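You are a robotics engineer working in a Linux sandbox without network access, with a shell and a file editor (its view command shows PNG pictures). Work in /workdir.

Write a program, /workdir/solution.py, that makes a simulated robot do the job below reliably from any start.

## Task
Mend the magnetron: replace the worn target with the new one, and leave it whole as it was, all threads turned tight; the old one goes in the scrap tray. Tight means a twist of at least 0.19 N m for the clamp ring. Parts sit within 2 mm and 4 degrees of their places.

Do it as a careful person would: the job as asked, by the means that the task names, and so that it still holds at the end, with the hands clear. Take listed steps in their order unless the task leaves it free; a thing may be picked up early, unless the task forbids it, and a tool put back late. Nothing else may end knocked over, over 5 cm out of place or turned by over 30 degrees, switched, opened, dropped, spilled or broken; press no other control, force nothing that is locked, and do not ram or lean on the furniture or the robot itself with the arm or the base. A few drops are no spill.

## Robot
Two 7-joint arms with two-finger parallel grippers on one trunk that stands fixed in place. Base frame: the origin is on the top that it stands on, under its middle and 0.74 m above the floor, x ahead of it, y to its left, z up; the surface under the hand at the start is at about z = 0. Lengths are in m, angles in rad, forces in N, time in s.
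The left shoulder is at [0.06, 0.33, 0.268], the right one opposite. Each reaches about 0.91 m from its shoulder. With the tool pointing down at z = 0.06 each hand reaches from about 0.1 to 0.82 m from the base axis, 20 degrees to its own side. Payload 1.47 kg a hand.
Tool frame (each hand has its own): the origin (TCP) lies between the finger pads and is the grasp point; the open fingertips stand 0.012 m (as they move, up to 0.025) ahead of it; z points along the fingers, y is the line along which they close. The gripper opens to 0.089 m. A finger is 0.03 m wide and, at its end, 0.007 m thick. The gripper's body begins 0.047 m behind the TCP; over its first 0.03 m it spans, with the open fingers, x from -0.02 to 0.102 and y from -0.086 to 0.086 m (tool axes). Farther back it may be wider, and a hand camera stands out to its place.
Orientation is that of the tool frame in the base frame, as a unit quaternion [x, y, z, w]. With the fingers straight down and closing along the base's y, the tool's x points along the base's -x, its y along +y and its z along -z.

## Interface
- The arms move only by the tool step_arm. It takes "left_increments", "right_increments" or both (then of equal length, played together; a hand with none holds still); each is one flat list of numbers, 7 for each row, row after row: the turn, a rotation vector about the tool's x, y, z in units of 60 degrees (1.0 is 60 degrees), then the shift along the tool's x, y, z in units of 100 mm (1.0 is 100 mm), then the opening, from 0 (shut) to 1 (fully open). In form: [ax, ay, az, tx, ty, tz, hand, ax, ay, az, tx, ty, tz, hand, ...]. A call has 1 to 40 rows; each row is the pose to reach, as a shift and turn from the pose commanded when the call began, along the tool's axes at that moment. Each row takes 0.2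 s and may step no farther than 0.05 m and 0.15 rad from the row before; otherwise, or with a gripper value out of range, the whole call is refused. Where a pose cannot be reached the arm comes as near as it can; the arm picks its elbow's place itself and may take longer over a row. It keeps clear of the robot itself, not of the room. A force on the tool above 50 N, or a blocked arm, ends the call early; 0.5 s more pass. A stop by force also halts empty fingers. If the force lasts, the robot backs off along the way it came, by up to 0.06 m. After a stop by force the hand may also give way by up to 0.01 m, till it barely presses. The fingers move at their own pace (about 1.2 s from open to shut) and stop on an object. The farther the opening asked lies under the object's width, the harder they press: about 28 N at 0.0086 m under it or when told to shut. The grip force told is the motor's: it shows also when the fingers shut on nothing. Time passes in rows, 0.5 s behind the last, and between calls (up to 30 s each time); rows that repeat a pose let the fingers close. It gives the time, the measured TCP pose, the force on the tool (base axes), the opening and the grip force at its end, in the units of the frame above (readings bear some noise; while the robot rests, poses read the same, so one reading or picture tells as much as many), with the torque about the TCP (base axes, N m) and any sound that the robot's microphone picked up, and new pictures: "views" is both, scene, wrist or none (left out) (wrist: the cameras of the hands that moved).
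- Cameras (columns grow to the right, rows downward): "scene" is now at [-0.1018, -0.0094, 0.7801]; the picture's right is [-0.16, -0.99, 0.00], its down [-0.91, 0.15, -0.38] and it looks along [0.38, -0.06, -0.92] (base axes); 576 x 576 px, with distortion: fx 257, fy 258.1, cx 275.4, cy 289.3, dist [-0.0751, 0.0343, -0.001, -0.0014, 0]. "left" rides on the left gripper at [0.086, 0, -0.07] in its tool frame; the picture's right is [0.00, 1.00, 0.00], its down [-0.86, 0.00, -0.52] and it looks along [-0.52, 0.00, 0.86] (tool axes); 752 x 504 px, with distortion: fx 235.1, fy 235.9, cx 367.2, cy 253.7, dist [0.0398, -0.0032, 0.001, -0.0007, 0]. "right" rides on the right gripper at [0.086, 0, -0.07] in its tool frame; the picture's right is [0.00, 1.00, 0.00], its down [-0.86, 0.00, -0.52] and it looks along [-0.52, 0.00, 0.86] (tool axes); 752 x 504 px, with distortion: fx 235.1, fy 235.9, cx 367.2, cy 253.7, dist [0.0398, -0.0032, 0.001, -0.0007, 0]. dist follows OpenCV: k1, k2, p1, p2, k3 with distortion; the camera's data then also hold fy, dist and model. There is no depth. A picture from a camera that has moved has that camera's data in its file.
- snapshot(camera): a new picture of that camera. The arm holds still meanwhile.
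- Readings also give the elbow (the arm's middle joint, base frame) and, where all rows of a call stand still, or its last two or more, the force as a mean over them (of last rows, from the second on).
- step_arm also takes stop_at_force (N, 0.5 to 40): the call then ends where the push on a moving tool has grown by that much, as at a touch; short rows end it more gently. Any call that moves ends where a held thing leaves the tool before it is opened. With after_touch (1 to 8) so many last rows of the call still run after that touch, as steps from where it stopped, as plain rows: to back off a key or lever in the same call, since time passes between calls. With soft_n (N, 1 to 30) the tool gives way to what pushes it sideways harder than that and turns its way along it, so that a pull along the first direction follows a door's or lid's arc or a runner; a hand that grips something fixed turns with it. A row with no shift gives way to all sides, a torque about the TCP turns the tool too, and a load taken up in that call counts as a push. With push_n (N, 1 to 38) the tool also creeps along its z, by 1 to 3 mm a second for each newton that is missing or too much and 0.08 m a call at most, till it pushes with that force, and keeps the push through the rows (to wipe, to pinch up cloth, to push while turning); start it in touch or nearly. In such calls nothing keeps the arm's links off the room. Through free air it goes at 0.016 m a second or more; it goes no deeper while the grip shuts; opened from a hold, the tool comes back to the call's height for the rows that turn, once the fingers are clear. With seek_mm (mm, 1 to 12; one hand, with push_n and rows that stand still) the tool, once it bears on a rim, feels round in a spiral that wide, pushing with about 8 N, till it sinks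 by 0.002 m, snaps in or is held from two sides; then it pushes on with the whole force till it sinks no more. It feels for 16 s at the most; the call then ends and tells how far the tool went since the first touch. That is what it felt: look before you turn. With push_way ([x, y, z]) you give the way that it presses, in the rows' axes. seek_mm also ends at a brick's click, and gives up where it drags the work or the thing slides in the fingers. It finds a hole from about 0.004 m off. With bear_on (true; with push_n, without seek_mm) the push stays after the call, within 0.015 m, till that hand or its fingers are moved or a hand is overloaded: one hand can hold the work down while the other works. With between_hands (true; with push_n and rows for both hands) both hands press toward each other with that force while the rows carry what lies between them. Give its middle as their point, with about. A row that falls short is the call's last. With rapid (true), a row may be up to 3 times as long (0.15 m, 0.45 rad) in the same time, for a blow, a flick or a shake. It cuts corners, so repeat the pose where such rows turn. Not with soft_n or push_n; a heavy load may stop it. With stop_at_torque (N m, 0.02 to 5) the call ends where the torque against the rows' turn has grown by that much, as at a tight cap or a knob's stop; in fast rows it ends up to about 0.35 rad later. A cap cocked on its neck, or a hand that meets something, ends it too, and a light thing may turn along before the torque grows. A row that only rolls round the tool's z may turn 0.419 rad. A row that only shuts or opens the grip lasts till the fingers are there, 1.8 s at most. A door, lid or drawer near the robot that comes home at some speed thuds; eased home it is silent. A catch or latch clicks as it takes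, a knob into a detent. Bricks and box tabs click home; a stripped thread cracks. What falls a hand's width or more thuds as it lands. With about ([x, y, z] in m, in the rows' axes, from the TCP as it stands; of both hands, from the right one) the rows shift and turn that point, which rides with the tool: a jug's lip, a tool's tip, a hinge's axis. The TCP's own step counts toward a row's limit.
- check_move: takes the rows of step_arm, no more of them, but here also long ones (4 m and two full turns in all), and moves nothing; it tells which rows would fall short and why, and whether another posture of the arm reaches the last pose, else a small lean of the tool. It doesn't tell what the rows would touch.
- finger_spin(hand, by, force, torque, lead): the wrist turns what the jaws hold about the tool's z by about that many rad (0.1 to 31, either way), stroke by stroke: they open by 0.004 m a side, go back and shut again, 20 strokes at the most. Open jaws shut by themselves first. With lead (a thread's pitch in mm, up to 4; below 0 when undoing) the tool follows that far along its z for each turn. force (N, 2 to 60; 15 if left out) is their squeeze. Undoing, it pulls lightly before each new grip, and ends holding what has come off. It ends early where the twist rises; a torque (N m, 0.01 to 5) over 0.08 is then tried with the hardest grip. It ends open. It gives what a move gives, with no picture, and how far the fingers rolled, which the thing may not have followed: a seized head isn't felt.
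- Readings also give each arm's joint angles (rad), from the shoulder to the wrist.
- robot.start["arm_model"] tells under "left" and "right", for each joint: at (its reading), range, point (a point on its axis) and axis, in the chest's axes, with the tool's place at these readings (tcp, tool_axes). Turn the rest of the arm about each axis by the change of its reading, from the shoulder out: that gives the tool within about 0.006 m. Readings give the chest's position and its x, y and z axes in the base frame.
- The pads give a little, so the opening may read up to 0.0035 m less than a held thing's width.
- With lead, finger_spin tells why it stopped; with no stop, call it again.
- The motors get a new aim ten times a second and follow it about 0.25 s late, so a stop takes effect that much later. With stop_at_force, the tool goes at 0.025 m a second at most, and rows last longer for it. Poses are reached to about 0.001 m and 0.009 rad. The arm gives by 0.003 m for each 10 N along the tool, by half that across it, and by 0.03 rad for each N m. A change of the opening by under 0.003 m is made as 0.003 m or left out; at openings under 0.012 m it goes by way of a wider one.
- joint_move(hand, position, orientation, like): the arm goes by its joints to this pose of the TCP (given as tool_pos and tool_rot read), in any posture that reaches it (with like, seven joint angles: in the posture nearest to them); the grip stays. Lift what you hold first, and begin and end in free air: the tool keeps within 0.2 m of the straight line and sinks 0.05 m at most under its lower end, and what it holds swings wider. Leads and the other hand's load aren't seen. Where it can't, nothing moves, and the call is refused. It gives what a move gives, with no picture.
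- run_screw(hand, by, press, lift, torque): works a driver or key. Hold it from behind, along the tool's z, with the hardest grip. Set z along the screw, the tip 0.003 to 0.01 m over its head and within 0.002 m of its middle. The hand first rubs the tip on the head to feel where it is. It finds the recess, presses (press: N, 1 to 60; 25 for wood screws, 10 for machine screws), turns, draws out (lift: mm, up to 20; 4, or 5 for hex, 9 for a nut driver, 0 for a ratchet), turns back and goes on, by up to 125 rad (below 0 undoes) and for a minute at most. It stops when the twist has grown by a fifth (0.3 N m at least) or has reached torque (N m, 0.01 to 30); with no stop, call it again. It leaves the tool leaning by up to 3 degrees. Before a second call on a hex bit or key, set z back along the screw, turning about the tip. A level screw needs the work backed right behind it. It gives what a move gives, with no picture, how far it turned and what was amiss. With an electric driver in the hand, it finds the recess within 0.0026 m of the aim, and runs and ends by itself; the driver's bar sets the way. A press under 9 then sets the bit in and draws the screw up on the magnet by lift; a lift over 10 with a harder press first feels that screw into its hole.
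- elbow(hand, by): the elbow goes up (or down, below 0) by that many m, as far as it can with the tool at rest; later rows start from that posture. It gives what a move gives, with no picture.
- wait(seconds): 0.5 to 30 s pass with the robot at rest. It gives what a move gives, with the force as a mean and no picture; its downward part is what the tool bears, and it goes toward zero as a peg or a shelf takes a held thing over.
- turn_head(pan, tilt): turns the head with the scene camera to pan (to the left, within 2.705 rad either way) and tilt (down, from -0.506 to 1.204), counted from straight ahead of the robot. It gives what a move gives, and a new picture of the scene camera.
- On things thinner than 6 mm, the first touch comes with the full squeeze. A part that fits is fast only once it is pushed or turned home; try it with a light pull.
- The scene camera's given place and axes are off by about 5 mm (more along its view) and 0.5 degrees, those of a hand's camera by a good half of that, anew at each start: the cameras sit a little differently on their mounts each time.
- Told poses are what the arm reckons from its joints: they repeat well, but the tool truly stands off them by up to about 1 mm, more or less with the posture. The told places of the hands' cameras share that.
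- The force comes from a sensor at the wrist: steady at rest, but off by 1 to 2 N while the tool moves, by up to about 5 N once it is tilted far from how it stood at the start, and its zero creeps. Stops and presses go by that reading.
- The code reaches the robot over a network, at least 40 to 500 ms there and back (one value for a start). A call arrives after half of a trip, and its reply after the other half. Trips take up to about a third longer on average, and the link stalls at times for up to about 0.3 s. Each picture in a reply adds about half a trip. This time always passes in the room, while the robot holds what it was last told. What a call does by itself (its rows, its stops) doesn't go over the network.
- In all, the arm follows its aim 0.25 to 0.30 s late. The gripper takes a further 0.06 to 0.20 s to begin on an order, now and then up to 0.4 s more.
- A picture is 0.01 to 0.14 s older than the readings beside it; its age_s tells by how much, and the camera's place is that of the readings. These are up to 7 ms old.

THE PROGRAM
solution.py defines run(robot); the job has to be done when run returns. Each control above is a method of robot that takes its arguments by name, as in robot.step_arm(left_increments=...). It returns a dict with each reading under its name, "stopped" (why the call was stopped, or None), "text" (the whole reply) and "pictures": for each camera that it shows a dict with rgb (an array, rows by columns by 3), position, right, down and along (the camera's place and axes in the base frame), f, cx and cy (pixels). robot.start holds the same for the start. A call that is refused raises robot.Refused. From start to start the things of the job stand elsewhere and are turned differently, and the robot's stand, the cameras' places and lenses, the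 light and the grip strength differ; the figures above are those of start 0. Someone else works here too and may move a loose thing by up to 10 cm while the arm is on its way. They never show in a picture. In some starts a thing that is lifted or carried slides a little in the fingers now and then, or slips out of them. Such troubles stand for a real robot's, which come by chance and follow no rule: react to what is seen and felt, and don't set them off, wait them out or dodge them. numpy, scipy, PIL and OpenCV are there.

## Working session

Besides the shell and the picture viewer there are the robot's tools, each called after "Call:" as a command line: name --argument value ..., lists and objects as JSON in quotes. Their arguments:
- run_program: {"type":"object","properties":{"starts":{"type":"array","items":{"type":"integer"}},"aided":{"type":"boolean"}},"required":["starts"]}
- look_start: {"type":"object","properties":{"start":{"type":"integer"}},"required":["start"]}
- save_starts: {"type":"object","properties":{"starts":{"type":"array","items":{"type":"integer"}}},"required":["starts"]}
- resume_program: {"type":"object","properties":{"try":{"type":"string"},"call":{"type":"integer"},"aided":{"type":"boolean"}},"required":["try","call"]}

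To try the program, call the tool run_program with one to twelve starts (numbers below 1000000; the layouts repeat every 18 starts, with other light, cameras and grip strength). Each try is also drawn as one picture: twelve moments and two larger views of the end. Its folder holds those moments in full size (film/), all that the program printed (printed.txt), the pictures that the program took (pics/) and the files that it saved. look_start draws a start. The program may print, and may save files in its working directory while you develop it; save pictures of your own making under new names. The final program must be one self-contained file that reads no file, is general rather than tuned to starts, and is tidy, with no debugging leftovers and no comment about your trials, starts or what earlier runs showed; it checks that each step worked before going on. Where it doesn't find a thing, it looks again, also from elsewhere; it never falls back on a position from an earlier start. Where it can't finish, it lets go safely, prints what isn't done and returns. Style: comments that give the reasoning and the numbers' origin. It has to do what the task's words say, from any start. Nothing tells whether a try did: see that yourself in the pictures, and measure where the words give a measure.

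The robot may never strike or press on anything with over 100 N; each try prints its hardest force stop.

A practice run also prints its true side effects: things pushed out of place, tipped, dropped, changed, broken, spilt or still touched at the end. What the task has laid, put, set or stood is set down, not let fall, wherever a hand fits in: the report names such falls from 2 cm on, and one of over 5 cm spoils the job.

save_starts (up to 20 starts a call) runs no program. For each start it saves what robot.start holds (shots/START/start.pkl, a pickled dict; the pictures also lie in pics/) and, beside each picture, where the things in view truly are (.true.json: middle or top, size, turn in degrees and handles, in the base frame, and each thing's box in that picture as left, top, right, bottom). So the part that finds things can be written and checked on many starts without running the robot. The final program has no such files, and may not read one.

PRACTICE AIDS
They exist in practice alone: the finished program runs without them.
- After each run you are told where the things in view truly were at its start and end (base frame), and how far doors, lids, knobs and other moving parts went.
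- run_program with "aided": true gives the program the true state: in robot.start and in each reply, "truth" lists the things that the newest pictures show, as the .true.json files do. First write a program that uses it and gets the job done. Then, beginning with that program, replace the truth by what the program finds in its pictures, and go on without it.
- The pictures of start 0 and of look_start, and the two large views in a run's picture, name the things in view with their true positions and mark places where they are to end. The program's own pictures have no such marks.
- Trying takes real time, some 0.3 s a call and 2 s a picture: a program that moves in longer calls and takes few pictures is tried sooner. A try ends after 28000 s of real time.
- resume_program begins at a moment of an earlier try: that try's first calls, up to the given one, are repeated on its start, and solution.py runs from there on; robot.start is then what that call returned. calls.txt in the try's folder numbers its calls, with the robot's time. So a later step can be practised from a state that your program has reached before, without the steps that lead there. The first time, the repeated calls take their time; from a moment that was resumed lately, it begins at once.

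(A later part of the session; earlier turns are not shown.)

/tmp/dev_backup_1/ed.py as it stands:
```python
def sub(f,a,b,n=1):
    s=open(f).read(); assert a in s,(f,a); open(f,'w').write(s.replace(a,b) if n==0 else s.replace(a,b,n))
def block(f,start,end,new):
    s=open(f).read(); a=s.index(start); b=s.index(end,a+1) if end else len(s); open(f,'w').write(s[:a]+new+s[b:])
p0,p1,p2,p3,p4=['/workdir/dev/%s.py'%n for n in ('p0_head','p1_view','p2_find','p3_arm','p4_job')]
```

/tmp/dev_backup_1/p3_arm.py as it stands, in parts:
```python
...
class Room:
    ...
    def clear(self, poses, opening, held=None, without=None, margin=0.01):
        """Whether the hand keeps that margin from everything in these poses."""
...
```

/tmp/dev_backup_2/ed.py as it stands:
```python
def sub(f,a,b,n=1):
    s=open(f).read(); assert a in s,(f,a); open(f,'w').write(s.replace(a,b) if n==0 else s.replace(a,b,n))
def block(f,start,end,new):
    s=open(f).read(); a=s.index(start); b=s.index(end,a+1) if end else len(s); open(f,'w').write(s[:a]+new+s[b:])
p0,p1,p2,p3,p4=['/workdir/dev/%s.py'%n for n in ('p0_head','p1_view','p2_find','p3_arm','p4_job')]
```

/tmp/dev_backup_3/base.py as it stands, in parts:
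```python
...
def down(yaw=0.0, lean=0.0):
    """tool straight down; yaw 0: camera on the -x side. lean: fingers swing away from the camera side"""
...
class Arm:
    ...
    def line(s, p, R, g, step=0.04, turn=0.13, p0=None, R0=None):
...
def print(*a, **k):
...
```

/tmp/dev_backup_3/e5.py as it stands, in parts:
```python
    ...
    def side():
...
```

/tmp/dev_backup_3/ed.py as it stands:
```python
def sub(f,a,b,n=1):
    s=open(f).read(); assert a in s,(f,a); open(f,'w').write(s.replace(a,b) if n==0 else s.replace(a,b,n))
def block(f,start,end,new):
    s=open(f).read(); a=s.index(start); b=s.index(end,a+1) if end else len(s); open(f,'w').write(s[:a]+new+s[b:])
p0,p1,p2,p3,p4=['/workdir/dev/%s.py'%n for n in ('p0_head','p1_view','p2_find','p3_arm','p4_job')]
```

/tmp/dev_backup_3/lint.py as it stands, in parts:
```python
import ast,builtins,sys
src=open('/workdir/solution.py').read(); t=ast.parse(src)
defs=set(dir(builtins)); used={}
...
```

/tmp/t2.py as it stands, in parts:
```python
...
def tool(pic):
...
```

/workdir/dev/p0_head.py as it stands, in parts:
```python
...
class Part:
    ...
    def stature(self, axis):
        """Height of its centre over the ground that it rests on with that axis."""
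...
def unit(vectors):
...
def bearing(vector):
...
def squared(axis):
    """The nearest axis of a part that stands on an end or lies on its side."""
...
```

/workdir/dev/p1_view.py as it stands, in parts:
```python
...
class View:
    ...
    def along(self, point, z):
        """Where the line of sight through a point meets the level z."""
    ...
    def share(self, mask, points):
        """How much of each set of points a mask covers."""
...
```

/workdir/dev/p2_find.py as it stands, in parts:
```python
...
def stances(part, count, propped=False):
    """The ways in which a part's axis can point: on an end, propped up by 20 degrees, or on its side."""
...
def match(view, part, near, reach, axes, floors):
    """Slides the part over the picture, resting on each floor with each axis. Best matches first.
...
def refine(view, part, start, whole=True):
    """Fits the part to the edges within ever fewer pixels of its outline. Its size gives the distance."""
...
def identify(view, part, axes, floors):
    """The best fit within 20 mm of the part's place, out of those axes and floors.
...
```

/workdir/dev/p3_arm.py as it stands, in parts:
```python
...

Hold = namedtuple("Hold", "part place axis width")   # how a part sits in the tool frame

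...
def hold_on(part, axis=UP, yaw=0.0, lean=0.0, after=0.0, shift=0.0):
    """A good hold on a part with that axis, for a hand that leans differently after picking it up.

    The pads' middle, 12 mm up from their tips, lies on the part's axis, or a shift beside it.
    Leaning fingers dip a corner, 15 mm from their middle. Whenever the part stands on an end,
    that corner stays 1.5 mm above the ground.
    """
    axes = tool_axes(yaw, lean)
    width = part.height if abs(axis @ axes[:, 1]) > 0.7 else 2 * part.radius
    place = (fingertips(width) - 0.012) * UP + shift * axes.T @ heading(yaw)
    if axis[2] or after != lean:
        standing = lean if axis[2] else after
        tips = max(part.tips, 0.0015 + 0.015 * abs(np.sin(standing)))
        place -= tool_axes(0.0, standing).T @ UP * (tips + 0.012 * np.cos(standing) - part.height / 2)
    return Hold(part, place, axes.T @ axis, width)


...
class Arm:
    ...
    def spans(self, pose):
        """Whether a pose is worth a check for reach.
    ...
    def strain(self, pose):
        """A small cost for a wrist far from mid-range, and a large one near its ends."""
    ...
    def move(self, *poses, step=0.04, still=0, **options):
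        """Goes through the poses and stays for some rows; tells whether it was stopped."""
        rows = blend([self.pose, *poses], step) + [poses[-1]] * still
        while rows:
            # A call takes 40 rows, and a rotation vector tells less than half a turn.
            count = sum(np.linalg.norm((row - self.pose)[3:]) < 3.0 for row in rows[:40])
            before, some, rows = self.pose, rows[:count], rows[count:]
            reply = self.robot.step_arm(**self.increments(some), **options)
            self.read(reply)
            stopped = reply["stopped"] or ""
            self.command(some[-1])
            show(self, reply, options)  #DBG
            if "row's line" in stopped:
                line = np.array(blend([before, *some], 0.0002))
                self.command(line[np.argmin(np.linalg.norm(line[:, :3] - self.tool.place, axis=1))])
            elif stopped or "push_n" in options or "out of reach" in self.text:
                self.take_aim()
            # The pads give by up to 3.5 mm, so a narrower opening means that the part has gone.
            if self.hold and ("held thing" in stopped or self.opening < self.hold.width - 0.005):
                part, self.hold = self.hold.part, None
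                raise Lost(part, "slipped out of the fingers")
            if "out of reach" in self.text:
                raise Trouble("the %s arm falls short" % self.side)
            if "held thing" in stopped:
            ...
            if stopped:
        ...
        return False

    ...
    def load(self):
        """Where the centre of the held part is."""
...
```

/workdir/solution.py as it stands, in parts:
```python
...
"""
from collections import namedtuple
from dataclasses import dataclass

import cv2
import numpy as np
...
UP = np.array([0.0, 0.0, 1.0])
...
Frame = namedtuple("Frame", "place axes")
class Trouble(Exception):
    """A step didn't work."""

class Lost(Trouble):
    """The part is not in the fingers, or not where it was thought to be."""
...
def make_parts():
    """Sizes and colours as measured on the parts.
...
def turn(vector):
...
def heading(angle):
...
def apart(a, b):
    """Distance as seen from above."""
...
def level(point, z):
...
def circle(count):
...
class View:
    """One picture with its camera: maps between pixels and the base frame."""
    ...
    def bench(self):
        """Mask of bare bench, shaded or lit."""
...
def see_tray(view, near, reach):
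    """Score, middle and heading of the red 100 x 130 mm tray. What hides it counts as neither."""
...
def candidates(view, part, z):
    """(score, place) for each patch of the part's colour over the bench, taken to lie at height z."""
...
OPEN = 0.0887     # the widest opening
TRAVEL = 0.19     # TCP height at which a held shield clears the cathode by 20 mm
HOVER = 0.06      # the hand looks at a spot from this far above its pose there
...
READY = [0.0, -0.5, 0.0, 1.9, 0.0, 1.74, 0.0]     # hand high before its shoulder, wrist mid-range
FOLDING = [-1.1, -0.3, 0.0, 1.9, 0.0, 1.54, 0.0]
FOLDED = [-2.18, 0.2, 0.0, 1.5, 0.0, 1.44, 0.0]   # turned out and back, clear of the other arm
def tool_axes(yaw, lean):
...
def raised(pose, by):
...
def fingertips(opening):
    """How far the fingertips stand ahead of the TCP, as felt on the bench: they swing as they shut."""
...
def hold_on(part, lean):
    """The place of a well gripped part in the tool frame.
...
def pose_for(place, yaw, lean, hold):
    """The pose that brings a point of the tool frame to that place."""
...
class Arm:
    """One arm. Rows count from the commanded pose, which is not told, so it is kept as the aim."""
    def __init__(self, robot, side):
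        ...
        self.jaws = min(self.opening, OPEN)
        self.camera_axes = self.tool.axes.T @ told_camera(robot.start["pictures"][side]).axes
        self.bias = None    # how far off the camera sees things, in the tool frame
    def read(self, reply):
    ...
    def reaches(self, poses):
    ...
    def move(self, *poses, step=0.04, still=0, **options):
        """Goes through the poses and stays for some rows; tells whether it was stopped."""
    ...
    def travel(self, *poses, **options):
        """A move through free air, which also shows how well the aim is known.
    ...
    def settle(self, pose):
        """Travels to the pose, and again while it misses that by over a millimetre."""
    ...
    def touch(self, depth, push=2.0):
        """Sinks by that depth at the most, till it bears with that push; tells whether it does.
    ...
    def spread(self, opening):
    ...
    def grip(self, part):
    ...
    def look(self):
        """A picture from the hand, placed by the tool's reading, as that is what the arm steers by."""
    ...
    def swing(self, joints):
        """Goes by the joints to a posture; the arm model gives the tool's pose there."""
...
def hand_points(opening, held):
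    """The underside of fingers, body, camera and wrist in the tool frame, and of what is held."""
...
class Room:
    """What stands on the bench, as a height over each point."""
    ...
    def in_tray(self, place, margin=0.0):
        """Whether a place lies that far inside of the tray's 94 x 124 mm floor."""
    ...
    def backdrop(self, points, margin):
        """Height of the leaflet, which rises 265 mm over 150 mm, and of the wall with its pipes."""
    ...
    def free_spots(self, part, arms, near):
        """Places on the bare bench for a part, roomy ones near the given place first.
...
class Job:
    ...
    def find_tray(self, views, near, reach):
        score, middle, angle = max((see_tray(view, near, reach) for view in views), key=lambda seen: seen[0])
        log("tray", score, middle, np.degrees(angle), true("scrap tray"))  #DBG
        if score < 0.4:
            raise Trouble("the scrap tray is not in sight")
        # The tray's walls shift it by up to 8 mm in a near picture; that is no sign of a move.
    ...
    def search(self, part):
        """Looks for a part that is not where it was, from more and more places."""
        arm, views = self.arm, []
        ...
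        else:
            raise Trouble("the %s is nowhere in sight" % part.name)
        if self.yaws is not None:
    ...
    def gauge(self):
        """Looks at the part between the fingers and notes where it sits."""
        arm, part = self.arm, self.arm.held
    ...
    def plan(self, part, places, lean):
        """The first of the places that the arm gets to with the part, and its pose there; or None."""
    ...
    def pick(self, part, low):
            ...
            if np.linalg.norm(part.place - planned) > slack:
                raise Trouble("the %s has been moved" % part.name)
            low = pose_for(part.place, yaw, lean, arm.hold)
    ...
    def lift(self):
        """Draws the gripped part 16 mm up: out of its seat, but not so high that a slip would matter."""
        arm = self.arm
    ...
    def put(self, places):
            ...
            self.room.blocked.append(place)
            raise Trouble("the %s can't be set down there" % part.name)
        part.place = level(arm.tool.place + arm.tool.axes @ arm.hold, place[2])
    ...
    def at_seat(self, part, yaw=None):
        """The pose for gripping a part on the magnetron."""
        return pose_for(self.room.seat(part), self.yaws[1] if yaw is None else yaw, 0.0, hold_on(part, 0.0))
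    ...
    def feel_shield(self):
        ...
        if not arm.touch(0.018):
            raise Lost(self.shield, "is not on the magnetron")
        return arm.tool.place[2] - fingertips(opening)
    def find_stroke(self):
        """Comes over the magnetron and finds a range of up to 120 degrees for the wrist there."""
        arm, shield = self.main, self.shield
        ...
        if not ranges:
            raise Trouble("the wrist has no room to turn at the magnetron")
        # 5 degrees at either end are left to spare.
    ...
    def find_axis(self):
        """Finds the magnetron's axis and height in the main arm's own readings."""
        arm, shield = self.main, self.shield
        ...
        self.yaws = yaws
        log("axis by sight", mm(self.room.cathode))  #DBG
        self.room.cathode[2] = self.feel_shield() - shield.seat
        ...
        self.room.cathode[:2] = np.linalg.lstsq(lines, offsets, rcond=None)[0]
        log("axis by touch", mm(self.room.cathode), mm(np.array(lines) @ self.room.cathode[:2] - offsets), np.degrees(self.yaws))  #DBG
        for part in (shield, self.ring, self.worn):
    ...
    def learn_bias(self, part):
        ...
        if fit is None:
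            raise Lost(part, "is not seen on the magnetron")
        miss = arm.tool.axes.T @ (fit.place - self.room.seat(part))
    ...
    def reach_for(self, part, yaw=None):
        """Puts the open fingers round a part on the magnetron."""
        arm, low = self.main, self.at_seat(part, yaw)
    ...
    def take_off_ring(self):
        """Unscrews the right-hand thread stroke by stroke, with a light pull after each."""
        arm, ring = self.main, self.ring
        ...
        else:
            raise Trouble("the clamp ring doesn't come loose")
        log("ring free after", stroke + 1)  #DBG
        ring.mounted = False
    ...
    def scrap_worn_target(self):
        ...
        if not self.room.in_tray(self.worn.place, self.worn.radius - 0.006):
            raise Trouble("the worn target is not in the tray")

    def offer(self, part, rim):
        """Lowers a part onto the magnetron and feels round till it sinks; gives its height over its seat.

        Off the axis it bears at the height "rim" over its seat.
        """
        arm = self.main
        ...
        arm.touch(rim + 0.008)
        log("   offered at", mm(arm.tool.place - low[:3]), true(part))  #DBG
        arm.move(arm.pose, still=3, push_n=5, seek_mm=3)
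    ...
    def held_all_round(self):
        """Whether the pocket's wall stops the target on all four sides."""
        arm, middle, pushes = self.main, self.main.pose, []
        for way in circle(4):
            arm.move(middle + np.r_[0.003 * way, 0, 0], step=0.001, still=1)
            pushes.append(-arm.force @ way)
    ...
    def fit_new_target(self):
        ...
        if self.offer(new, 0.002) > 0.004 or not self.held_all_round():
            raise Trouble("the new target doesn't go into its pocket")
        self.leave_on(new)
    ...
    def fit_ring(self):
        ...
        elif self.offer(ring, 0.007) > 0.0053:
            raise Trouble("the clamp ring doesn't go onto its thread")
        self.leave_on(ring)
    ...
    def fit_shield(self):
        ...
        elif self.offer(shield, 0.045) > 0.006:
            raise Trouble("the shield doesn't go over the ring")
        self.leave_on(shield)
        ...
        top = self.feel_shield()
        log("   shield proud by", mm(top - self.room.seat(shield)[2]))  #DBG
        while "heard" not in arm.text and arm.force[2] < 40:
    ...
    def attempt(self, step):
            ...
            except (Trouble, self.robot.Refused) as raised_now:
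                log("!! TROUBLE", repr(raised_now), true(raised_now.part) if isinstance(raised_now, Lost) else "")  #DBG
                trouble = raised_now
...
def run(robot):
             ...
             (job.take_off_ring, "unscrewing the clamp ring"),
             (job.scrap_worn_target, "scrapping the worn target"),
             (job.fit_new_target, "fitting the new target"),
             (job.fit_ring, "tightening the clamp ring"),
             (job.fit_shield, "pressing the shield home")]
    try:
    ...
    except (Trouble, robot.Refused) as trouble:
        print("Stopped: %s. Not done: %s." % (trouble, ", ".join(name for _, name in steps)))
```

```bash
cd /workdir && cat > dev/p4_job.py <<'E'
# ---------------------------------------------------------------- the job

POST = 0.018      # height of the post on which the new target lies
PITCH = 0.0012    # the ring's thread: 3 turns raise it by 3.5 mm
TIGHT = 0.29      # N m: half as much again as asked, and less than the ring comes with
# Leans at picking up and at setting down. Leaning gets the camera past what is in its way. Changing
# the lean tips a part over by a quarter turn; at either end the hand just clears the bench.
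LEANS = [(lean, lean) for lean in (0.0, -0.25, 0.25, -0.5, 0.5, -0.8)]
TURNS = [(np.pi / 6, -np.pi / 3), (-np.pi / 3, np.pi / 6)]

Option = namedtuple("Option", "cost arm pose hold")


class Job:
    def __init__(self, robot):
        self.robot = robot
        self.shield, self.ring, self.worn, self.new = self.parts = make_parts()
        self.room = Room(self.parts)
        self.arms = [Arm(robot, "left"), Arm(robot, "right")]
        self.main = None     # the arm that works at the magnetron
        self.arm = None      # the arm that is out
        self.yaws = None     # first, middle and last yaw of a stroke of the main arm's wrist there
        self.ready = False   # the magnetron has been measured
        self.views = []      # of the bench as it was at first: one from each hand, then from the head
        self.glance = None   # the last close view of a loose part
        self.duds = []       # places that only seemed to hold the magnetron
        self.failed = []     # poses from which a part could not be taken

    # ------------------------------------------------------------ finding things

    def scene(self, pan=0.0, before=None):
        return View(self.robot.turn_head(pan=pan, tilt=1.2)["pictures"]["scene"], before=before)

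    def look_round(self):
        """Takes a view from each hand and turns both arms away."""
        for arm in self.arms:
            # The hand is about to turn round: up over the leaflet, and back from the wall.
            with suppress(Short):
                arm.move(np.r_[min(arm.pose[0], 0.34), arm.pose[1], 0.42, arm.pose[3:]])
        views = []
        for arm in self.arms:
            arm.swing(READY)
            views.append(arm.look())
            arm.swing(FOLDING)
            arm.swing(FOLDED)
        return views

    def survey(self):
        """Finds leaflet, magnetron, tray and new target. Each call adds a view with the head turned anew."""
        self.use(None)
        self.views = self.views or self.look_round()
        self.views.append(self.scene((0.0, 0.5, -0.5)[(len(self.views) - 2) % 3]))
        score, foot, angle = max(map(see_leaflet, self.views[2:]), key=lambda seen: seen[0])
        log("leaflet", score, foot, np.degrees(angle), true("leaflet"))  #DBG
        if score < 0.4:
            raise Trouble("the leaflet is not in sight")
        self.room.leaflet = Frame(foot, turn(angle * UP))
        self.room.cathode = level(self.find(self.shield, self.shield.seat - self.shield.height / 2), 0.0)
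        self.note_seats()
        if not self.find_tray(self.views, [0.25, 0.0], 0.6):
            raise Trouble("the scrap tray is not in sight")
        self.room.rest = self.find(self.new, POST)
        self.new.place, self.new.axis = self.room.rest, UP
        self.main = max(self.arms, key=lambda arm: apart(arm.base, self.room.cathode))

    def note_seats(self):
        for part in (self.shield, self.ring, self.worn):
            part.place, part.axis, part.lost = self.room.seat(part), UP, False

    def find_tray(self, views, near, reach):
        score, middle, angle = max((see_tray(view, near, reach) for view in views), key=lambda seen: seen[0])
        log("tray", score, middle, np.degrees(angle), true("scrap tray"))  #DBG
        # The tray's walls shift it by up to 8 mm in a near picture; that is no sign of a move.
        if score > 0.4 and (self.room.tray is None or apart(middle, self.room.tray.place) > 0.015):
            self.room.tray = Frame(level(middle, 0.004), turn(angle * UP))
        return score > 0.4

    def mistaken(self, view, part, place):
        """Whether a look-alike lies in that line of sight: a picture on the leaflet, or another part."""
        others = [other for other in self.parts if other is not part and other.place is not None
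                  and not other.lost and not (part.hole and other.mounted)]
        return self.room.backdrop(view.along(place, 0.0), 0.0) > 0.02 or any(
            apart(view.along(place, other.place[2] + up * other.height), other.place) < 0.8 * other.radius + 0.004
            for other in others for up in (0.0, 0.5))

    def guesses(self, part, view, tiles, axes):
        """Where the part may be, by one view. Things that merely share its colour score less than 0.25."""
        return [fit for fit in candidates(view, part, tiles, axes)
                if fit.score > 0.25 and not self.mistaken(view, part, fit.place)]

    def find(self, part, floor):
        """The place at that height that looks most like the upright part in all first views together."""
        places = [fit.place for view in self.views for fit in self.guesses(part, view, self.room.tiles(floor), [UP])
                  if all(apart(fit.place, dud) > 0.03 for dud in self.duds)]
        if not places:
            raise Trouble("the %s is not in sight" % part.name)
        votes = [sum(match(view, part, place, 0.015, [UP], [floor])[0].score ** 2 for view in self.views)
                 for place in places]
        log("found", part.name, [(mm(places[k])[:2].tolist(), round(votes[k], 2)) for k in np.argsort(votes)[::-1][:8]], true(part))  #DBG
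        return places[np.argmax(votes)]

    def view_over(self, point):
        """A view from just above a point, with the camera on its side away from the magnetron."""
        def cost(pose):
            return 2 * pose[2] - 0.1 * pose[4] - apart(pose[:3] + 0.086 * heading(pose[3]), self.room.cathode)

        for arm in sorted(self.arms, key=lambda arm: arm is not self.main):
            poses = [np.r_[point + 0.08 * UP, yaw, lean] for yaw in arm.yaws(point, step=30) for lean in (0.0, -0.5)]
            rises = self.room.sunk([hand_points(pose, OPEN) for pose in poses], 0.02)
            poses = [raised(pose, max(rise, 0)) for pose, rise in zip(poses, rises) if rise < 0.15]
            for pose in sorted(filter(arm.spans, poses), key=lambda pose: cost(pose) + 0.2 * arm.strain(pose))[:6]:
                self.use(arm)
                arm.spread(OPEN)
                way = self.route([arm.pose], pose, OPEN, None)
                if way:
                    arm.travel(*way)
                    return arm.look()
        return None

    def search(self, part):
        """Looks for a part that is not where it was: from the head, then closely at each likely place."""
        cathode, seat = self.room.cathode, self.room.seat(part)
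        # It may lie on the bench, or on the magnetron's flange, seat or top.
        tiles = np.vstack([self.room.tiles(0.0)] + [level(cathode, z) for z in (0.055, seat[2] - part.height / 2, 0.125)])
        vantages = [np.array([0.27, y, 0.12]) for y in sorted(np.arange(-0.45, 0.5, 0.3), key=lambda y: abs(y - cathode[1]))]
        part.mounted, part.home, part.astray = False, False, True
        self.use(None)
        view, found, tried = self.scene(before=self.views[2]), [], []
        for turn_number in range(12):
            found += self.guesses(part, view, tiles, stances(part, 8)) if view else []
            found = [fit for fit in found if all(apart(fit.place, place) > 0.015 for place in tried)]
            log("   guesses", [(mm(fit.place).tolist(), round(fit.score, 2), round(fit.axis[2])) for fit in sorted(found, key=lambda fit: -fit.score)[:6]], true(part))  #DBG
            # Every third look is a wide one from elsewhere, as the part may be hidden.
            if found and turn_number % 3 < 2:
                _, part.place, part.axis = max(found, key=lambda fit: fit.score)
                tried.append(part.place)
                view = self.view_over(part.place)
                if view and self.recognise(part, view):
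                    break
            elif vantages:
                view = self.view_over(vantages.pop(0))
        else:
            raise Trouble("the %s is nowhere in sight" % part.name)
        part.lost = False
        # A ring at the start of its thread stands 4 mm high, and on the target 7 mm.
        if part.axis[2] > 0.99 and apart(part.place, seat) < 0.005 and abs(part.place[2] - seat[2] - 0.003) < 0.007:
            part.place, part.axis, part.mounted, part.astray = seat, UP, True, False
        # A falling ring may have knocked the target out of its pocket.
        self.new.home &= part is not self.ring

    def recognise(self, part, view):
        """Notes how a loose part lies in a close view; tells whether it is there."""
        floor = part.floor()
        axes, floors = [part.axis], [floor - 0.01, floor, floor + 0.01]
        if part.astray:
            axes += stances(part, 24, propped=True)
            floors = [floor, 0.0, 0.012] + [0.055, 0.12] * int(apart(part.place, self.room.cathode) < 0.1)
        fit = identify(view, part, axes, floors)
        log("   sight", part.name, "%.2f" % fit.score, mm(fit.place), "tilt %.0f to %.0f" % (np.degrees(np.arccos(fit.axis[2])), np.degrees(bearing(fit.axis))), true(part))  #DBG
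        dump(part, "astray" if part.astray else "sight")  #DBG
        if fit.score < 0.45 or self.mistaken(view, part, fit.place):
            return False
        if part.astray:
            # A disc is the same either way up.
            part.axis = -fit.axis if fit.axis[2] < 0 and not part.hole else fit.axis
        # The line of sight is surer than the distance, so the part is set on what it stands on.
        # The distance is good to 6 mm once the camera's error is known, and else to 12 mm.
        part.place, self.glance = fit.place, view
        slack, ground = 0.012 if self.arm.bias is None else 0.006, self.room.ground(fit.place)
        if floor > ground + 0.006 and abs(part.floor() - floor) < slack and not part.astray:
            part.place = view.along(fit.place, floor + part.stature(part.axis))
        elif part.floor() < ground + slack:
            part.place = view.along(fit.place, ground + part.stature(part.axis))
        return True

    def sight(self, part):
        if not self.recognise(part, self.arm.look()):
            raise Lost(part, "is not where it was")

    def measure(self, part, near, reach):
        """The place of an upright part in the fingers or on the magnetron, or None.

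        These hide its lower end, which is left out except for the shield with its faint inner edge.
        """
        view, floors = self.arm.look(), near[2] - part.height / 2 + np.arange(-0.012, 0.013, 0.004)
        fit = refine(view, part, match(view, part, near, reach, [UP], floors)[0], whole=part.grey)
        log("   measure", part.name, "%.2f" % fit.score, mm(fit.place), np.degrees(fit.axis[:2]).round(1), true(part))  #DBG
        dump(part, "measure")  #DBG
        return fit.place if fit.score > 0.35 else None

    def gauge(self):
        """Looks at the part between the fingers and notes where it sits."""
        arm = self.arm
        place = self.measure(arm.hold.part, arm.load(), 0.01)
        if place is not None:
            arm.hold = arm.hold._replace(place=arm.tool.axes.T @ (place - arm.tool.place))
            log("   hold", mm(arm.hold.place), "nominal", mm(hold_on(arm.hold.part).place))  #DBG

    # ------------------------------------------------------------ carrying things

    def use(self, arm):
        """Turns the arm that is out away, and brings that one out, if any."""
        if self.arm is not arm:
            if self.arm:
                self.withdraw()
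                self.arm.swing(FOLDING)
                self.arm.swing(FOLDED)
                self.arm = None
            if arm:
                arm.swing(FOLDING)
                arm.swing(READY)
                self.arm = arm

    def withdraw(self):
        """Brings the hand up before its shoulder. That also sets right an elbow that has drifted."""
        arm = self.arm
        way = self.route([arm.pose], np.r_[arm.base + [0.3, 0.0, 0.42], 0.0, 0.0], arm.opening, arm.hold)
        with suppress(Short):
            arm.move(*way or [raised(arm.pose, 0.12), np.r_[0.3, arm.pose[1], 0.36, arm.pose[3:]]])
        arm.swing(READY)

    def route(self, before, goal, opening, hold, *beyond):
        """The first way from the last of some poses to the goal that the arm can follow; or None."""
        straight = (before[-1][0] + goal[0]) / 2
        for bow in [straight] + [x for x in (0.26, 0.32) if x > straight + 0.01]:
            way = self.room.way(before[-1], goal, bow, opening, hold)
            if self.arm.reaches([*before[1:], *way, *beyond]):
                return way
        return None

    def approach(self, before, low, opening, hold):
        """A way to over a pose. The reach is checked 10 mm deeper, so that the pose isn't at the limit."""
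        return self.route(before, raised(low, HOVER), opening, hold, raised(low, 0.02), low, raised(low, -0.01))

    def rank(self, options, scrape):
        """The five best options that differ from each other. Each pays for the room that its hand lacks.

        The heights of things are overstated, so the hand may be allowed to scrape them by so much.
        """
        options = [option for option in options if option.arm.spans(option.pose)]
        if not options:
            return []
        hands = [hand_points(option.pose, option.hold.width + ROOMY) for option in options]
        sunk = np.array([self.room.sunk(hands, margin, options[0].hold.part) for margin in (0.003, 0.012, 0.025)])
        costs = [3.0, 1.0, 0.5] @ (sunk > 0.001) + 200 * np.maximum(sunk[0], 0)
        costs += [option.cost + option.arm.strain(option.pose) for option in options]
        chosen = []
        for k in np.argsort(costs):
            if sunk[0, k] < scrape + 0.001 and len(chosen) < 5 and all(
                    abs(options[k].pose[3] - other.pose[3]) > 0.5 or apart(options[k].pose, other.pose) > 0.04
                    for other in chosen):
                chosen.append(options[k]._replace(cost=costs[k]))
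        return chosen

    def pickups(self, arm, part, lean, after):
        """Options for gripping a part where it lies. One that has fallen may lie against anything."""
        axis = squared(part.axis)
        place, options = level(part.place, part.floor() + part.stature(axis)), []
        for yaw in arm.yaws(place) if axis[2] else arm.yaws(place, bearing(axis), 90):
            for shift in (0.0, 0.007, -0.007) if part.astray and after == lean else (0.0,):
                hold = hold_on(part, axis, yaw, lean, after, shift)
                pose = pose_for(place, yaw, lean, hold.place)
                # Best is an upright hand that is out already, or one that tips a toppled part up.
                cost = 100 * abs(shift) + 0.7 * (arm is not self.arm)
                cost += (4 * abs(lean) + 3 * (axis[2] < 1)) * (after == lean)
                cost += 3 * sum(apart(pose, other) < 0.03 and abs(np.sin(yaw - other[3])) < 0.35 for other in self.failed)
                if part.astray and self.glance:
                    # The fingers should come down on bare bench, and at a propped part's level sides.
                    tips = hand_points(pose, hold.width + ROOMY)
                    tips = tips[np.argsort(tips[:, 2])[:12]] * [1, 1, 0] + part.floor() * UP
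                    cost += 3 * (1 - self.glance.share(self.glance.bench, tips))
                    cost += 6 * abs(axis[2] * part.axis @ heading(yaw + np.pi / 2))
                if after == lean or (tool_axes(yaw, after) @ hold.axis)[2] > axis[2] + 0.9:
                    options.append(Option(cost, arm, pose, hold))
        return self.rank(options, 0.012 * part.astray)

    def setdowns(self, arm, hold, spots):
        """Options for setting a part down. One left lying is easiest to stand up with its top outward."""
        options = []
        for number, spot in enumerate(spots):
            for yaw in arm.yaws(spot):
                axis = tool_axes(yaw, hold.lean) @ hold.axis
                pose = pose_for(spot + hold.part.stature(axis) * UP, yaw, hold.lean, hold.place)
                options.append(Option(0.3 * number - 0.5 * axis @ unit(spot - arm.base), arm, pose, hold))
        return [option.pose for option in self.rank(options, 0.0)]

    def take(self, part, arms, leans, goals):
        """Picks the part up, if one of the arms gets to it and on to one of the poses goals(arm, hold)."""
        options = [option for arm in arms for pair in leans for option in self.pickups(arm, part, *pair)]
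        plans = ((option, goals(option.arm, option.hold)) for option in sorted(options, key=lambda option: option.cost))
        for (cost, arm, low, hold), poses in islice(filter(lambda plan: plan[1], plans), 12):
            self.use(arm)
            arm.spread(hold.width + ROOMY)
            way = self.approach([arm.pose], low, arm.jaws, None)
            log("   plan", arm.side, "cost %.1f" % cost, mm(low[:3]), np.degrees([low[3], low[4], hold.lean]).round(), "width", hold.width, bool(way))  #DBG
            if way and any(self.approach([arm.pose, *way, raised(low, 0.016)], pose, hold.width, hold) for pose in poses):
                arm.travel(*way)
                self.pick(low, hold)
                return True
        return False

    def fetch(self, part, arms, leans, goals):
        """Takes a part. Where no hand gets to both it and its goal, it has to go by way of the bench."""
        if not self.take(part, arms, leans, goals):
            part.astray = True
            raise Trouble("the %s is out of reach" % part.name)

    def pick(self, low, hold):
        """Takes a part up from above. A loose one may have been moved, so it is looked at down to the last."""
        arm, part = self.arm, hold.part
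        self.failed.append(low)
        for slack in (0.02, 0.008):
            foot, axis = level(part.place, part.floor()), part.axis
            if not part.mounted:
                self.sight(part)
            shift = level(part.place, part.floor()) - foot
            if np.linalg.norm(shift) > slack or abs(squared(part.axis) @ squared(axis)) < 0.94 or part.hole and part.axis @ axis < 0:
                raise Trouble("the %s has been moved" % part.name)
            low = low + np.r_[shift, 0.0, 0.0]
            depth = part.place[2] + part.stature(part.axis) - hand_points(low, arm.jaws)[:, 2].min()
            arm.travel(raised(low, depth + 0.008), stop_at_force=6)
        # Fingertips that meet the ground early will do, if they are 3 mm down the part's side.
        if arm.move(low, step=0.004, stop_at_force=5):
            if arm.pose[2] - low[2] > depth - 0.003:
                raise Lost(part, "can't be got at")
            arm.move(raised(arm.pose, 0.0005), still=1)
        arm.grip(hold._replace(place=arm.tool.axes.T @ (part.place - arm.tool.place) * [1, 0, 1]))
        self.failed.pop()
        self.lift()

    def lift(self):
        """Draws the gripped part 16 mm up: out of its seat, but not so high that a slip would matter."""
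        arm, part = self.arm, self.arm.hold.part
        arm.move(raised(arm.pose, 0.016), step=0.003)
        part.mounted = part.home = False

    def hover(self, spots):
        """Carries the held part over the best of the spots; gives the pose for setting it down there."""
        arm = self.arm
        for low in self.setdowns(arm, arm.hold, spots):
            way = self.approach([arm.pose], low, arm.hold.width, arm.hold)
            if way:
                arm.travel(*way)
                return low
        self.withdraw()
        raise Trouble("no place to set a part down is in reach")

    def put(self, spots):
        """Sets the held part down at one of the spots, and looks whether it stays."""
        arm, hold, part = self.arm, self.arm.hold, self.arm.hold.part
        low = self.hover(spots)
        try:
            # The part may hang up to 20 mm off its nominal hold; a touch beyond that is something else.
            landed = not arm.move(raised(low, 0.02), step=0.005, stop_at_force=4) and arm.touch(0.04, 1.0)
        except Short:
            landed = False
        if not landed:
            self.room.blocked.append(low[:3])
            raise Trouble("the %s can't be set down there" % part.name)
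        part.axis = squared(arm.tool.axes @ hold.axis)
        part.place = level(arm.load(), self.room.ground(arm.load()) + part.stature(part.axis))
        arm.spread(hold.width + ROOMY)
        arm.travel(raised(low, HOVER), step=0.015)
        self.sight(part)

    def parking(self, arm, part):
        """Free spots for a part. The worn target may be needed by either arm, the others by the main one."""
        return self.room.free_spots(part, self.arms if part is self.worn else [arm, self.main], part.place)

    def set_aside(self):
        self.put(self.parking(self.arm, self.arm.hold.part))

    def tidy(self, part):
        """Moves a stray part to a free spot, tipping it towards upright where the hand has room for that."""
        leans = LEANS + TURNS * int(squared(part.axis)[2] < 1)
        if not self.take(part, self.arms, leans, lambda arm, hold: self.setdowns(arm, hold, self.parking(arm, part))):
            raise Lost(part, "is out of both arms' reach")
        self.set_aside()
        if part.axis[2] > 0.98:
            part.axis, part.astray = UP, False

    # ------------------------------------------------------------ work at the magnetron

    def at_seat(self, part, yaw=None):
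        """The pose for gripping a part on the magnetron."""
        return pose_for(self.room.seat(part), self.yaws[1] if yaw is None else yaw, 0.0, hold_on(part).place)

    def go_over(self, pose):
        arm = self.main
        self.use(arm)
        way = self.route([arm.pose], raised(pose, TRAVEL - pose[2]), arm.opening, arm.hold)
        if way is None:
            raise Trouble("the %s arm finds no way to the magnetron" % arm.side)
        arm.travel(*way)

    def feel_shield(self):
        """Sets the fingertips on the shield's 10 mm wide top; gives its height over its seat."""
        arm, opening = self.main, 0.041
        top = self.room.seat(self.shield) + self.shield.height / 2 * UP
        pose = pose_for(top, self.yaws[1], 0.0, fingertips(opening) * UP)
        arm.travel(raised(pose, 0.025))
        arm.spread(opening)
        arm.settle(raised(pose, 0.012))
        if not arm.touch(0.018):
            raise Lost(self.shield, "is not on the magnetron")
        return arm.tool.place[2] - pose[2]

    def find_stroke(self):
        """Comes over the magnetron and finds a range of up to 120 degrees for the wrist there."""
        arm, shield = self.main, self.shield
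        # At this yaw the camera and the open fingers are farthest from the other arm's base.
        best = np.sign(arm.base[1]) * np.pi / 4
        self.go_over(self.at_seat(shield, best))
        yaws = best + np.radians(13) * np.arange(-7, 8)
        free = [arm.reaches([self.at_seat(shield, yaw)]) for yaw in yaws]
        ranges = [yaws[[k, k + steps]] for steps in range(10, 3, -1)
                  for k in sorted(range(15 - steps), key=lambda k: abs(2 * k + steps - 14))
                  if all(free[k:k + steps + 1])]
        if not ranges:
            raise Trouble("the wrist has no room to turn at the magnetron")
        # 5 degrees at either end are left to spare.
        self.yaws = np.linspace(*(ranges[0] + np.radians([5, -5])), 3)

    def find_axis(self):
        """Finds the magnetron's axis and height in the main arm's own readings."""
        arm, shield = self.main, self.shield
        self.find_stroke()
        # The camera's error turns with the hand, so looks from two sides part it from the place.
        rows, seen = [], []
        for yaw in self.yaws[::2]:
            arm.travel(np.r_[self.room.cathode[:2], 0.18, yaw, 0.0], still=1)
            place = self.measure(shield, self.room.seat(shield), 0.025)
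            if place is None:
                self.duds.append(self.room.cathode)
                raise Trouble("the magnetron is not where it seemed to be")
            rows.append(np.c_[np.eye(2), arm.tool.axes[:2, :2]])
            seen.append(place[:2])
        self.room.cathode = level(np.linalg.solve(np.vstack(rows), np.concatenate(seen)), 0.0)
        log("axis by sight", mm(self.room.cathode))  #DBG
        self.room.cathode[2] = self.feel_shield()
        # Fingers that shut on the shield draw the tool onto its axis, along their closing line.
        lines, offsets = [], []
        for yaw in self.yaws[[0, 2, 1]]:
            self.reach_for(shield, yaw)
            arm.grip(hold_on(shield))
            lines.append(arm.tool.axes[:2, 1])
            offsets.append(lines[-1] @ arm.tool.place[:2])
            arm.spread(OPEN)
        self.room.cathode[:2] = np.linalg.lstsq(lines, offsets, rcond=None)[0]
        log("axis by touch", mm(self.room.cathode), mm(np.array(lines) @ self.room.cathode[:2] - offsets), np.degrees(self.yaws))  #DBG
        self.note_seats()
        self.learn_bias(shield)
        self.ready = True

    def off_seat(self, part):
        """Where the camera sees a mounted part, counted from its seat."""
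        place = self.measure(part, self.room.seat(part), 0.012)
        if place is None:
            raise Lost(part, "is not seen on the magnetron")
        return place - self.room.seat(part)

    def learn_bias(self, part):
        """Takes the camera's error from a part that is known to be in its seat."""
        arm = self.main
        miss = self.off_seat(part) @ arm.tool.axes
        arm.bias = miss if arm.bias is None else arm.bias + miss
        log("bias", part.name, mm(arm.bias))  #DBG

    def reach_for(self, part, yaw=None):
        """Puts the open fingers round a part on the magnetron."""
        arm, low = self.main, self.at_seat(part, yaw)
        over = raised(low, part.height - part.tips + 0.013)
        if self.arm is arm and apart(arm.pose, low) < 0.01:
            arm.travel(raised(arm.pose, max(over[2] - arm.pose[2], 0.0)))
        else:
            self.go_over(low)
        arm.jaws = 2 * part.radius + ROOMY
        arm.travel(over, still=3)
        arm.travel(low, step=0.004, stop_at_force=5)

    def take_off_shield(self):
        self.reach_for(self.shield)
        self.main.grip(hold_on(self.shield))
        self.lift()
        self.set_aside()

    def take_off_ring(self):
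        """Unscrews the right-hand thread stroke by stroke, with a light pull after each."""
        arm, ring = self.main, self.ring
        first, _, last = self.yaws
        self.reach_for(ring)
        if ring.home:
            self.learn_bias(ring)
        ring.home = False
        # Twice the thread's 3 turns, in case the fingers slip.
        for turns in np.arange(0, 6, (last - first) / (2 * np.pi)):
            start = raised(self.at_seat(ring, first), min(turns, 3) * PITCH)
            arm.travel(start)
            arm.grip(hold_on(ring))
            # Rising a little more than the thread does keeps the ring from falling back into it.
            arm.move(start + [0, 0, 0.0016, last - first, 0])
            if not arm.move(raised(arm.pose, 0.008), step=0.001, stop_at_force=4):
                break
            arm.spread(2 * ring.radius + 0.012)
        else:
            raise Trouble("the clamp ring doesn't come loose")
        log("ring free after", turns)  #DBG
        ring.mounted = False
        self.set_aside()

    def tray_spots(self):
        """Spots in the tray: its middle, or a little off where that is too near to a base."""
        return [self.room.tray.place + self.room.tray.axes @ [x, y, 0.0]
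                for x, y in ((0, 0), (0.008, 0.02), (0.008, -0.02), (-0.008, 0.02), (-0.008, -0.02))]

    def check_tray(self):
        """The tray is loose, so it is looked for again: from the hand, or else from the head."""
        near = self.room.tray.place
        if not (self.find_tray([self.arm.look()], near, 0.12) or self.find_tray([self.scene()], near, 0.3)):
            raise Trouble("the scrap tray is not in sight")

    def scrap_worn_target(self):
        worn = self.worn
        self.fetch(worn, self.arms, LEANS, lambda arm, hold: self.setdowns(arm, hold, self.tray_spots()))
        self.hover(self.tray_spots())
        self.check_tray()
        self.put(self.tray_spots())
        self.check_tray()
        if not self.room.in_tray(worn.place, worn.radius - 0.006):
            raise Trouble("the worn target is not in the tray")
        worn.home = True

    def offer(self, part, rim):
        """Lowers a part onto the magnetron and feels round till it sinks; gives its height over its seat.

        Off the axis it bears at the height "rim" over its seat.
        """
        arm, seat = self.main, self.room.seat(part)
        self.fetch(part, [arm], LEANS[:1], lambda *_: [raised(self.at_seat(part), rim)])
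        self.go_over(self.at_seat(part))
        arm.travel(raised(self.at_seat(part), rim + 0.014))
        self.gauge()
        low = pose_for(seat, self.yaws[1], 0.0, arm.hold.place)
        arm.settle(raised(low, rim + 0.004))
        arm.touch(rim + 0.008)
        log("   offered at", mm(arm.tool.place - low[:3]), true(part))  #DBG
        arm.move(arm.pose, still=3, push_n=5, seek_mm=3)
        log("   sought", mm(arm.tool.place - low[:3]))  #DBG
        self.gauge()
        log("   gap", mm(arm.load() - seat))  #DBG
        return arm.load()[2] - seat[2]

    def leave_on(self, part):
        part.place, part.axis, part.mounted = self.room.seat(part), UP, True
        self.main.spread(2 * part.radius + 0.014)

    def held_all_round(self):
        """Whether the pocket's wall stops the target on all four sides.

        Against a wall, 3 mm build up 4 N or more; sliding on the rim takes under 2 N.
        """
        arm, middle, pushes = self.main, self.main.pose, []
        for way in circle(4):
            arm.move(middle + np.r_[0.003 * way, 0, 0], step=0.001, still=1)
            pushes.append(-arm.force @ way)
        arm.move(middle, step=0.001)
        log("   pushes", np.round(pushes, 1))  #DBG
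        return min(pushes[0] + pushes[2], pushes[1] + pushes[3]) > 5

    def fit_new_target(self):
        arm, new = self.main, self.new
        if self.offer(new, 0.002) > 0.004 or not self.held_all_round():
            raise Trouble("the new target doesn't go into its pocket")
        self.leave_on(new)
        arm.travel(raised(arm.pose, 0.012))
        # With its foot hidden in the pocket, the target is seen up to 3.5 mm off.
        if np.linalg.norm(self.off_seat(new)) > 0.006:
            raise Lost(new, "has left its pocket")
        new.home = True

    def screw_down(self):
        """Turns the ring down stroke by stroke till it gets snug, then on to the full twist."""
        arm, ring = self.main, self.ring
        first, _, last = self.yaws
        for turns in np.arange(0, 6, (last - first) / (2 * np.pi)):
            start = raised(self.at_seat(ring, last), max(3 - turns, 0) * PITCH)
            arm.travel(start)
            arm.grip(hold_on(ring))
            # Sinking 1.6 mm bears on the ring with about 4 N, so that the thread catches.
            snug = arm.move(raised(start, -0.0016), start + [0, 0, -0.002, first - last, 0], stop_at_torque=0.15)
            arm.spread(2 * ring.radius + 0.012)
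            if snug:
                break
        log("   turned", turns, true(ring))  #DBG
        arm.travel(self.at_seat(ring, last))
        free = arm.twist
        arm.grip(hold_on(ring))
        while arm.twist - free < TIGHT and arm.pose[3] > first:
            arm.move(arm.pose - [0, 0, 0, 0.05, 0], still=1)
        twist = arm.twist - free
        log("   twist", twist, true(ring))  #DBG
        arm.spread(2 * ring.radius + ROOMY)
        return twist

    def fit_ring(self):
        arm, ring = self.main, self.ring
        # On the start of its thread the ring stands up to 4 mm high, on top of the target 7 mm.
        if self.offer(ring, 0.007) > 0.0053:
            raise Trouble("the clamp ring doesn't go onto its thread")
        self.leave_on(ring)
        twist = self.screw_down()
        arm.travel(self.at_seat(ring))
        # A target on the rim of its pocket would hold the ring 2 mm high, so both are fitted again.
        if twist < TIGHT or self.off_seat(ring)[2] > 0.0014:
            self.new.home = False
            raise Trouble("the clamp ring doesn't come down tight")
        ring.home = True

    def fit_shield(self):
        arm, shield = self.main, self.shield
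        if self.offer(shield, 0.045) > 0.006:
            raise Trouble("the shield doesn't go over the ring")
        self.leave_on(shield)
        arm.travel(raised(arm.pose, TRAVEL - arm.pose[2]), step=0.015)
        proud = self.feel_shield()
        log("   shield proud by", mm(proud))  #DBG
        # A push fit takes 35 N at the most; each millimetre adds about 2.3 N.
        for _ in range(25):
            arm.move(raised(arm.pose, -0.001), still=1)
            clicked = "heard" in arm.text
            if clicked or arm.force[2] > 40:
                break
        log("   pressed", arm.force, clicked)  #DBG
        arm.move(raised(arm.pose, 0.03), step=0.005)
        proud = self.feel_shield()
        log("   shield proud by", mm(proud))  #DBG
        arm.travel(raised(arm.pose, 0.04))
        # Before it clicks, the shield stands about 1.1 mm proud.
        if proud > (0.0015 if clicked else 0.0006):
            raise Trouble("the shield doesn't click home")
        shield.home = True

    # ------------------------------------------------------------ the order of work

    def step(self):
        """Does what the state of the parts calls for."""
        shield, ring, worn, new = self.parts
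        lost = [part for part in self.parts if part.lost]
        astray = [part for part in self.parts if part.astray]
        log("==", [(part.name, "".join(k[0] for k in ("mounted", "home", "lost", "astray") if getattr(part, k))) for part in self.parts])  #DBG
        if not self.ready:
            self.survey()
            self.find_axis()
        elif lost:
            self.search(lost[0])
        elif astray:
            self.tidy(astray[0])
        elif shield.mounted:
            self.take_off_shield()
        elif ring.mounted and not (ring.home and new.home):
            self.take_off_ring()
        elif not worn.home:
            self.scrap_worn_target()
        elif not new.home:
            self.fit_new_target()
        elif not ring.home:
            self.fit_ring()
        else:
            self.fit_shield()

    def back_off(self):
        """Frees the hand: it lets go of what is mounted, rises, and sets down what it still holds."""
        arm = self.arm
        if not arm.hold or arm.hold.part.mounted:
            arm.spread(max(arm.opening, arm.jaws) + 0.012)
        with suppress(Short):
            arm.move(raised(arm.pose, np.clip(TRAVEL - arm.pose[2], 0.0, 0.07)), step=0.012)
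        if arm.hold:
            self.set_aside()
        self.withdraw()

    def work(self):
        """Steps on till all parts are home. The job itself has 7 steps; the rest are for troubles."""
        troubles, upset = Counter(), False
        for _ in range(60):
            try:
                if upset and self.arm:
                    self.back_off()
                upset = False
                if all(part.home for part in self.parts):
                    return self.withdraw()
                self.step()
            except (Trouble, self.robot.Refused) as trouble:
                log("!! TROUBLE", repr(trouble), true(trouble.part) if isinstance(trouble, Lost) else "")  #DBG
                upset = True
                if isinstance(trouble, Lost):
                    trouble.part.lost = True
                troubles[str(trouble)] += 1
                if troubles[str(trouble)] == 5:
                    raise
        raise Trouble("too much has gone wrong")

    def give_up(self):
        """Leaves the hand empty and clear. A part with no free spot in reach is lowered where it is."""
        for _ in range(2):
            with suppress(Trouble, self.robot.Refused):
                return self.back_off()
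            with suppress(Trouble, self.robot.Refused):
                if self.arm.hold and self.arm.touch(self.arm.pose[2]):
                    self.arm.spread(self.arm.hold.width + ROOMY)


def run(robot):
    job = Job(robot)
    debug(robot, job)  #DBG
    try:
        job.work()
    except (Trouble, robot.Refused) as trouble:
        if job.arm:
            job.give_up()
        tasks = [(job.worn, "scrapping the worn target"), (job.new, "fitting the new target"),
                 (job.ring, "tightening the clamp ring on it"), (job.shield, "pressing the shield home")]
        undone = [task for part, task in tasks if not (part.home and (job.new.home or part is job.worn))]
        print("Stopped: %s. Not done: %s." % (trouble, ", ".join(undone) or "clearing the hand"))
E
cat > dev/dbg.py <<'E'
np.set_printoptions(precision=4, suppress=True, linewidth=250)
FAULTS = 0
_log = open('log.txt', 'w'); _truth = {}; _calls = [0]
def log(*a): print(*a, file=_log, flush=True)
def mm(v): return (np.asarray(v)*1000).round(1)
_names = {'shield': 'ground shield'}
def true(part):
    n = getattr(part, 'name', part); t = _truth.get(_names.get(n, n))
    return t and 'TRUE@%d %s yaw %s tilt %s' % (t['call'] - _calls[0], t['centre'], t['yaw'], t.get('tilt'))
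_last = {}
def dump(part, tag):
    import pickle
    t = _truth.get(_names.get(part.name, part.name))
    if _last:
        pickle.dump(dict(_last, part=part.name, place=part.place, axis=part.axis, truth=t, tag=tag, mounted=part.mounted), open('dump_%03d.pkl' % _calls[0], 'wb'))
def debug(robot, job):
    rng = np.random.default_rng(int(abs(robot.start["left_tool_pos"][0]) * 1e6 + robot.start["pictures"]["scene"]["f"] * 100))
    left = [FAULTS]
    def fault(k):
        arm = job.arm
        if not left[0] or arm is None or arm.hold is None: return None
        key = arm.side + '_increments'; v = np.array(k[key]).reshape(-1, 7)
        pos = arm.aim.place + (v[:, 3:6] * 0.1) @ arm.aim.axes.T
        if len(v) < 5 or apart(pos[0], pos[-1]) < 0.08 or rng.random() > (0.12 if arm.hold.part.astray else 0.45): return None
        n = rng.integers(len(v) // 4, len(v) - 1); v = v[:n + 4]; v[n:, 6] = (arm.hold.width + 0.008) / OPEN
        left[0] -= 1
        log('FAULT', arm.hold.part.name, 'at', mm(pos[n]))
        return {key: v.ravel().tolist()}
    def wrap(name):
        f = getattr(robot, name)
        def g(*a, **k):
            bad = fault(k) if name == 'step_arm' else None
            r = f(*a, **(bad or k)); _calls[0] += 1
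            if bad: r = dict(r, stopped='the held thing left the tool')
            for t in r.get('truth', []): _truth[t['name']] = dict(t, call=_calls[0])
            if name in ('snapshot', 'turn_head'): log('      #%d' % _calls[0], name, k)
            return r
        setattr(robot, name, g)
    for n in ('step_arm', 'snapshot', 'check_move', 'joint_move', 'turn_head', 'wait'): wrap(n)
def show(s, r, opt):
    extra = [l[:230] for l in r['text'].split('\n') if not l.startswith(('left_', 'right_', 'chest', 'head', 'clock', 'left joints', 'right joints', 'truth'))]
    A = s.tool.axes
    t = s.hold and _truth.get(_names.get(s.hold.part.name, s.hold.part.name))
    if t and t['call'] == _calls[0]: extra.insert(0, 'HELD %s %s tilt %s' % (s.hold.part.name, mm(A.T @ (np.array(t['centre']) - s.tool.place)), t['tilt']))
    log('      #%d t=%.1f' % (_calls[0], r['clock']), s.side[0], mm(s.tool.place), 'e', mm(s.tool.place-s.pose[:3]), 'yaw %.0f' % np.degrees(np.arctan2(A[0, 1], -A[1, 1])), 'tilt', np.degrees(A[:2, 2]).round(1), 'F', s.force, 'Tz', s.twist, 'op', s.opening, r[s.side+'_gripper_force'], opt or '', *extra)


E
cat > dev/build.py <<'E'
import sys
parts=[open('/workdir/dev/%s.py'%n).read() for n in ('p0_head','p1_view','p2_find','p3_arm','p4_job')]
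if len(sys.argv)>1 and sys.argv[1]=='final':
    s=''.join(l for l in ''.join(parts).splitlines(True) if not l.rstrip().endswith('#DBG'))
else:
    dbg=open('/workdir/dev/dbg.py').read()
    if len(sys.argv)>1: dbg=dbg.replace('FAULTS = 0','FAULTS = '+sys.argv[1])
    s=parts[0]+dbg+''.join(parts[1:])
compile(s,'solution.py','exec')
open('/workdir/solution.py','w').write(s)
E
python3 - <<'E'
exec(open('/workdir/dev/ed.py').read())
sub(p0,'''from collections import namedtuple
from dataclasses import dataclass
from functools import lru_cache
''','''from collections import Counter, namedtuple
from contextlib import suppress
from dataclasses import dataclass
from functools import lru_cache
from itertools import islice
''')
sub(p0,'''class Lost(Trouble):''','''class Short(Trouble):
    """The arm came as near to a pose as it could."""


class Lost(Trouble):''')
sub(p3,'raise Trouble("the %s arm falls short" % self.side)','raise Short("the %s arm falls short" % self.side)')
sub(p3,'''Hold = namedtuple("Hold", "part place axis width")   # how a part sits in the tool frame''','''# How a part sits in the tool frame, its width between the pads, and the lean for setting it down.
Hold = namedtuple("Hold", "part place axis width lean")''')
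sub(p3,'return Hold(part, place, axes.T @ axis, width)','return Hold(part, place, axes.T @ axis, width, after)')
E
python3 dev/build.py && python3 dev/lint.py; ls runs/020_start5/pics | head -12; head -c 600 runs/020_start5/pics/$(ls runs/020_start5/pics | grep json | sed -n 4p)
```

```text
undefined []
unused []
self? []
long [147, 149, 156, 173, 176, 177, 380, 406, 434, 506, 507, 744, 875, 885, 900, 903, 916, 917, 938, 1025, 1036, 1058, 1082, 1088, 1101, 1109, 1168, 1382]
000_left.json
000_left.png
000_right.json
000_right.png
000_scene.json
000_scene.png
005_left.json
005_left.png
010_right.json
010_right.png
014_scene.json
014_scene.png
{"position": [0.4532, 0.3314, 0.5073], "right": [-0.0002, -1.0, -0.0014], "down": [-0.8564, -0.0005, 0.5164], "along": [-0.5164, 0.0013, -0.8564], "f": 235.1, "cx": 367.2, "cy": 253.7, "fy": 235.9, "dist": [0.0398, -0.0032, 0.001, -0.0007, 0], "model": "radial", "age_s": 0.041}
```

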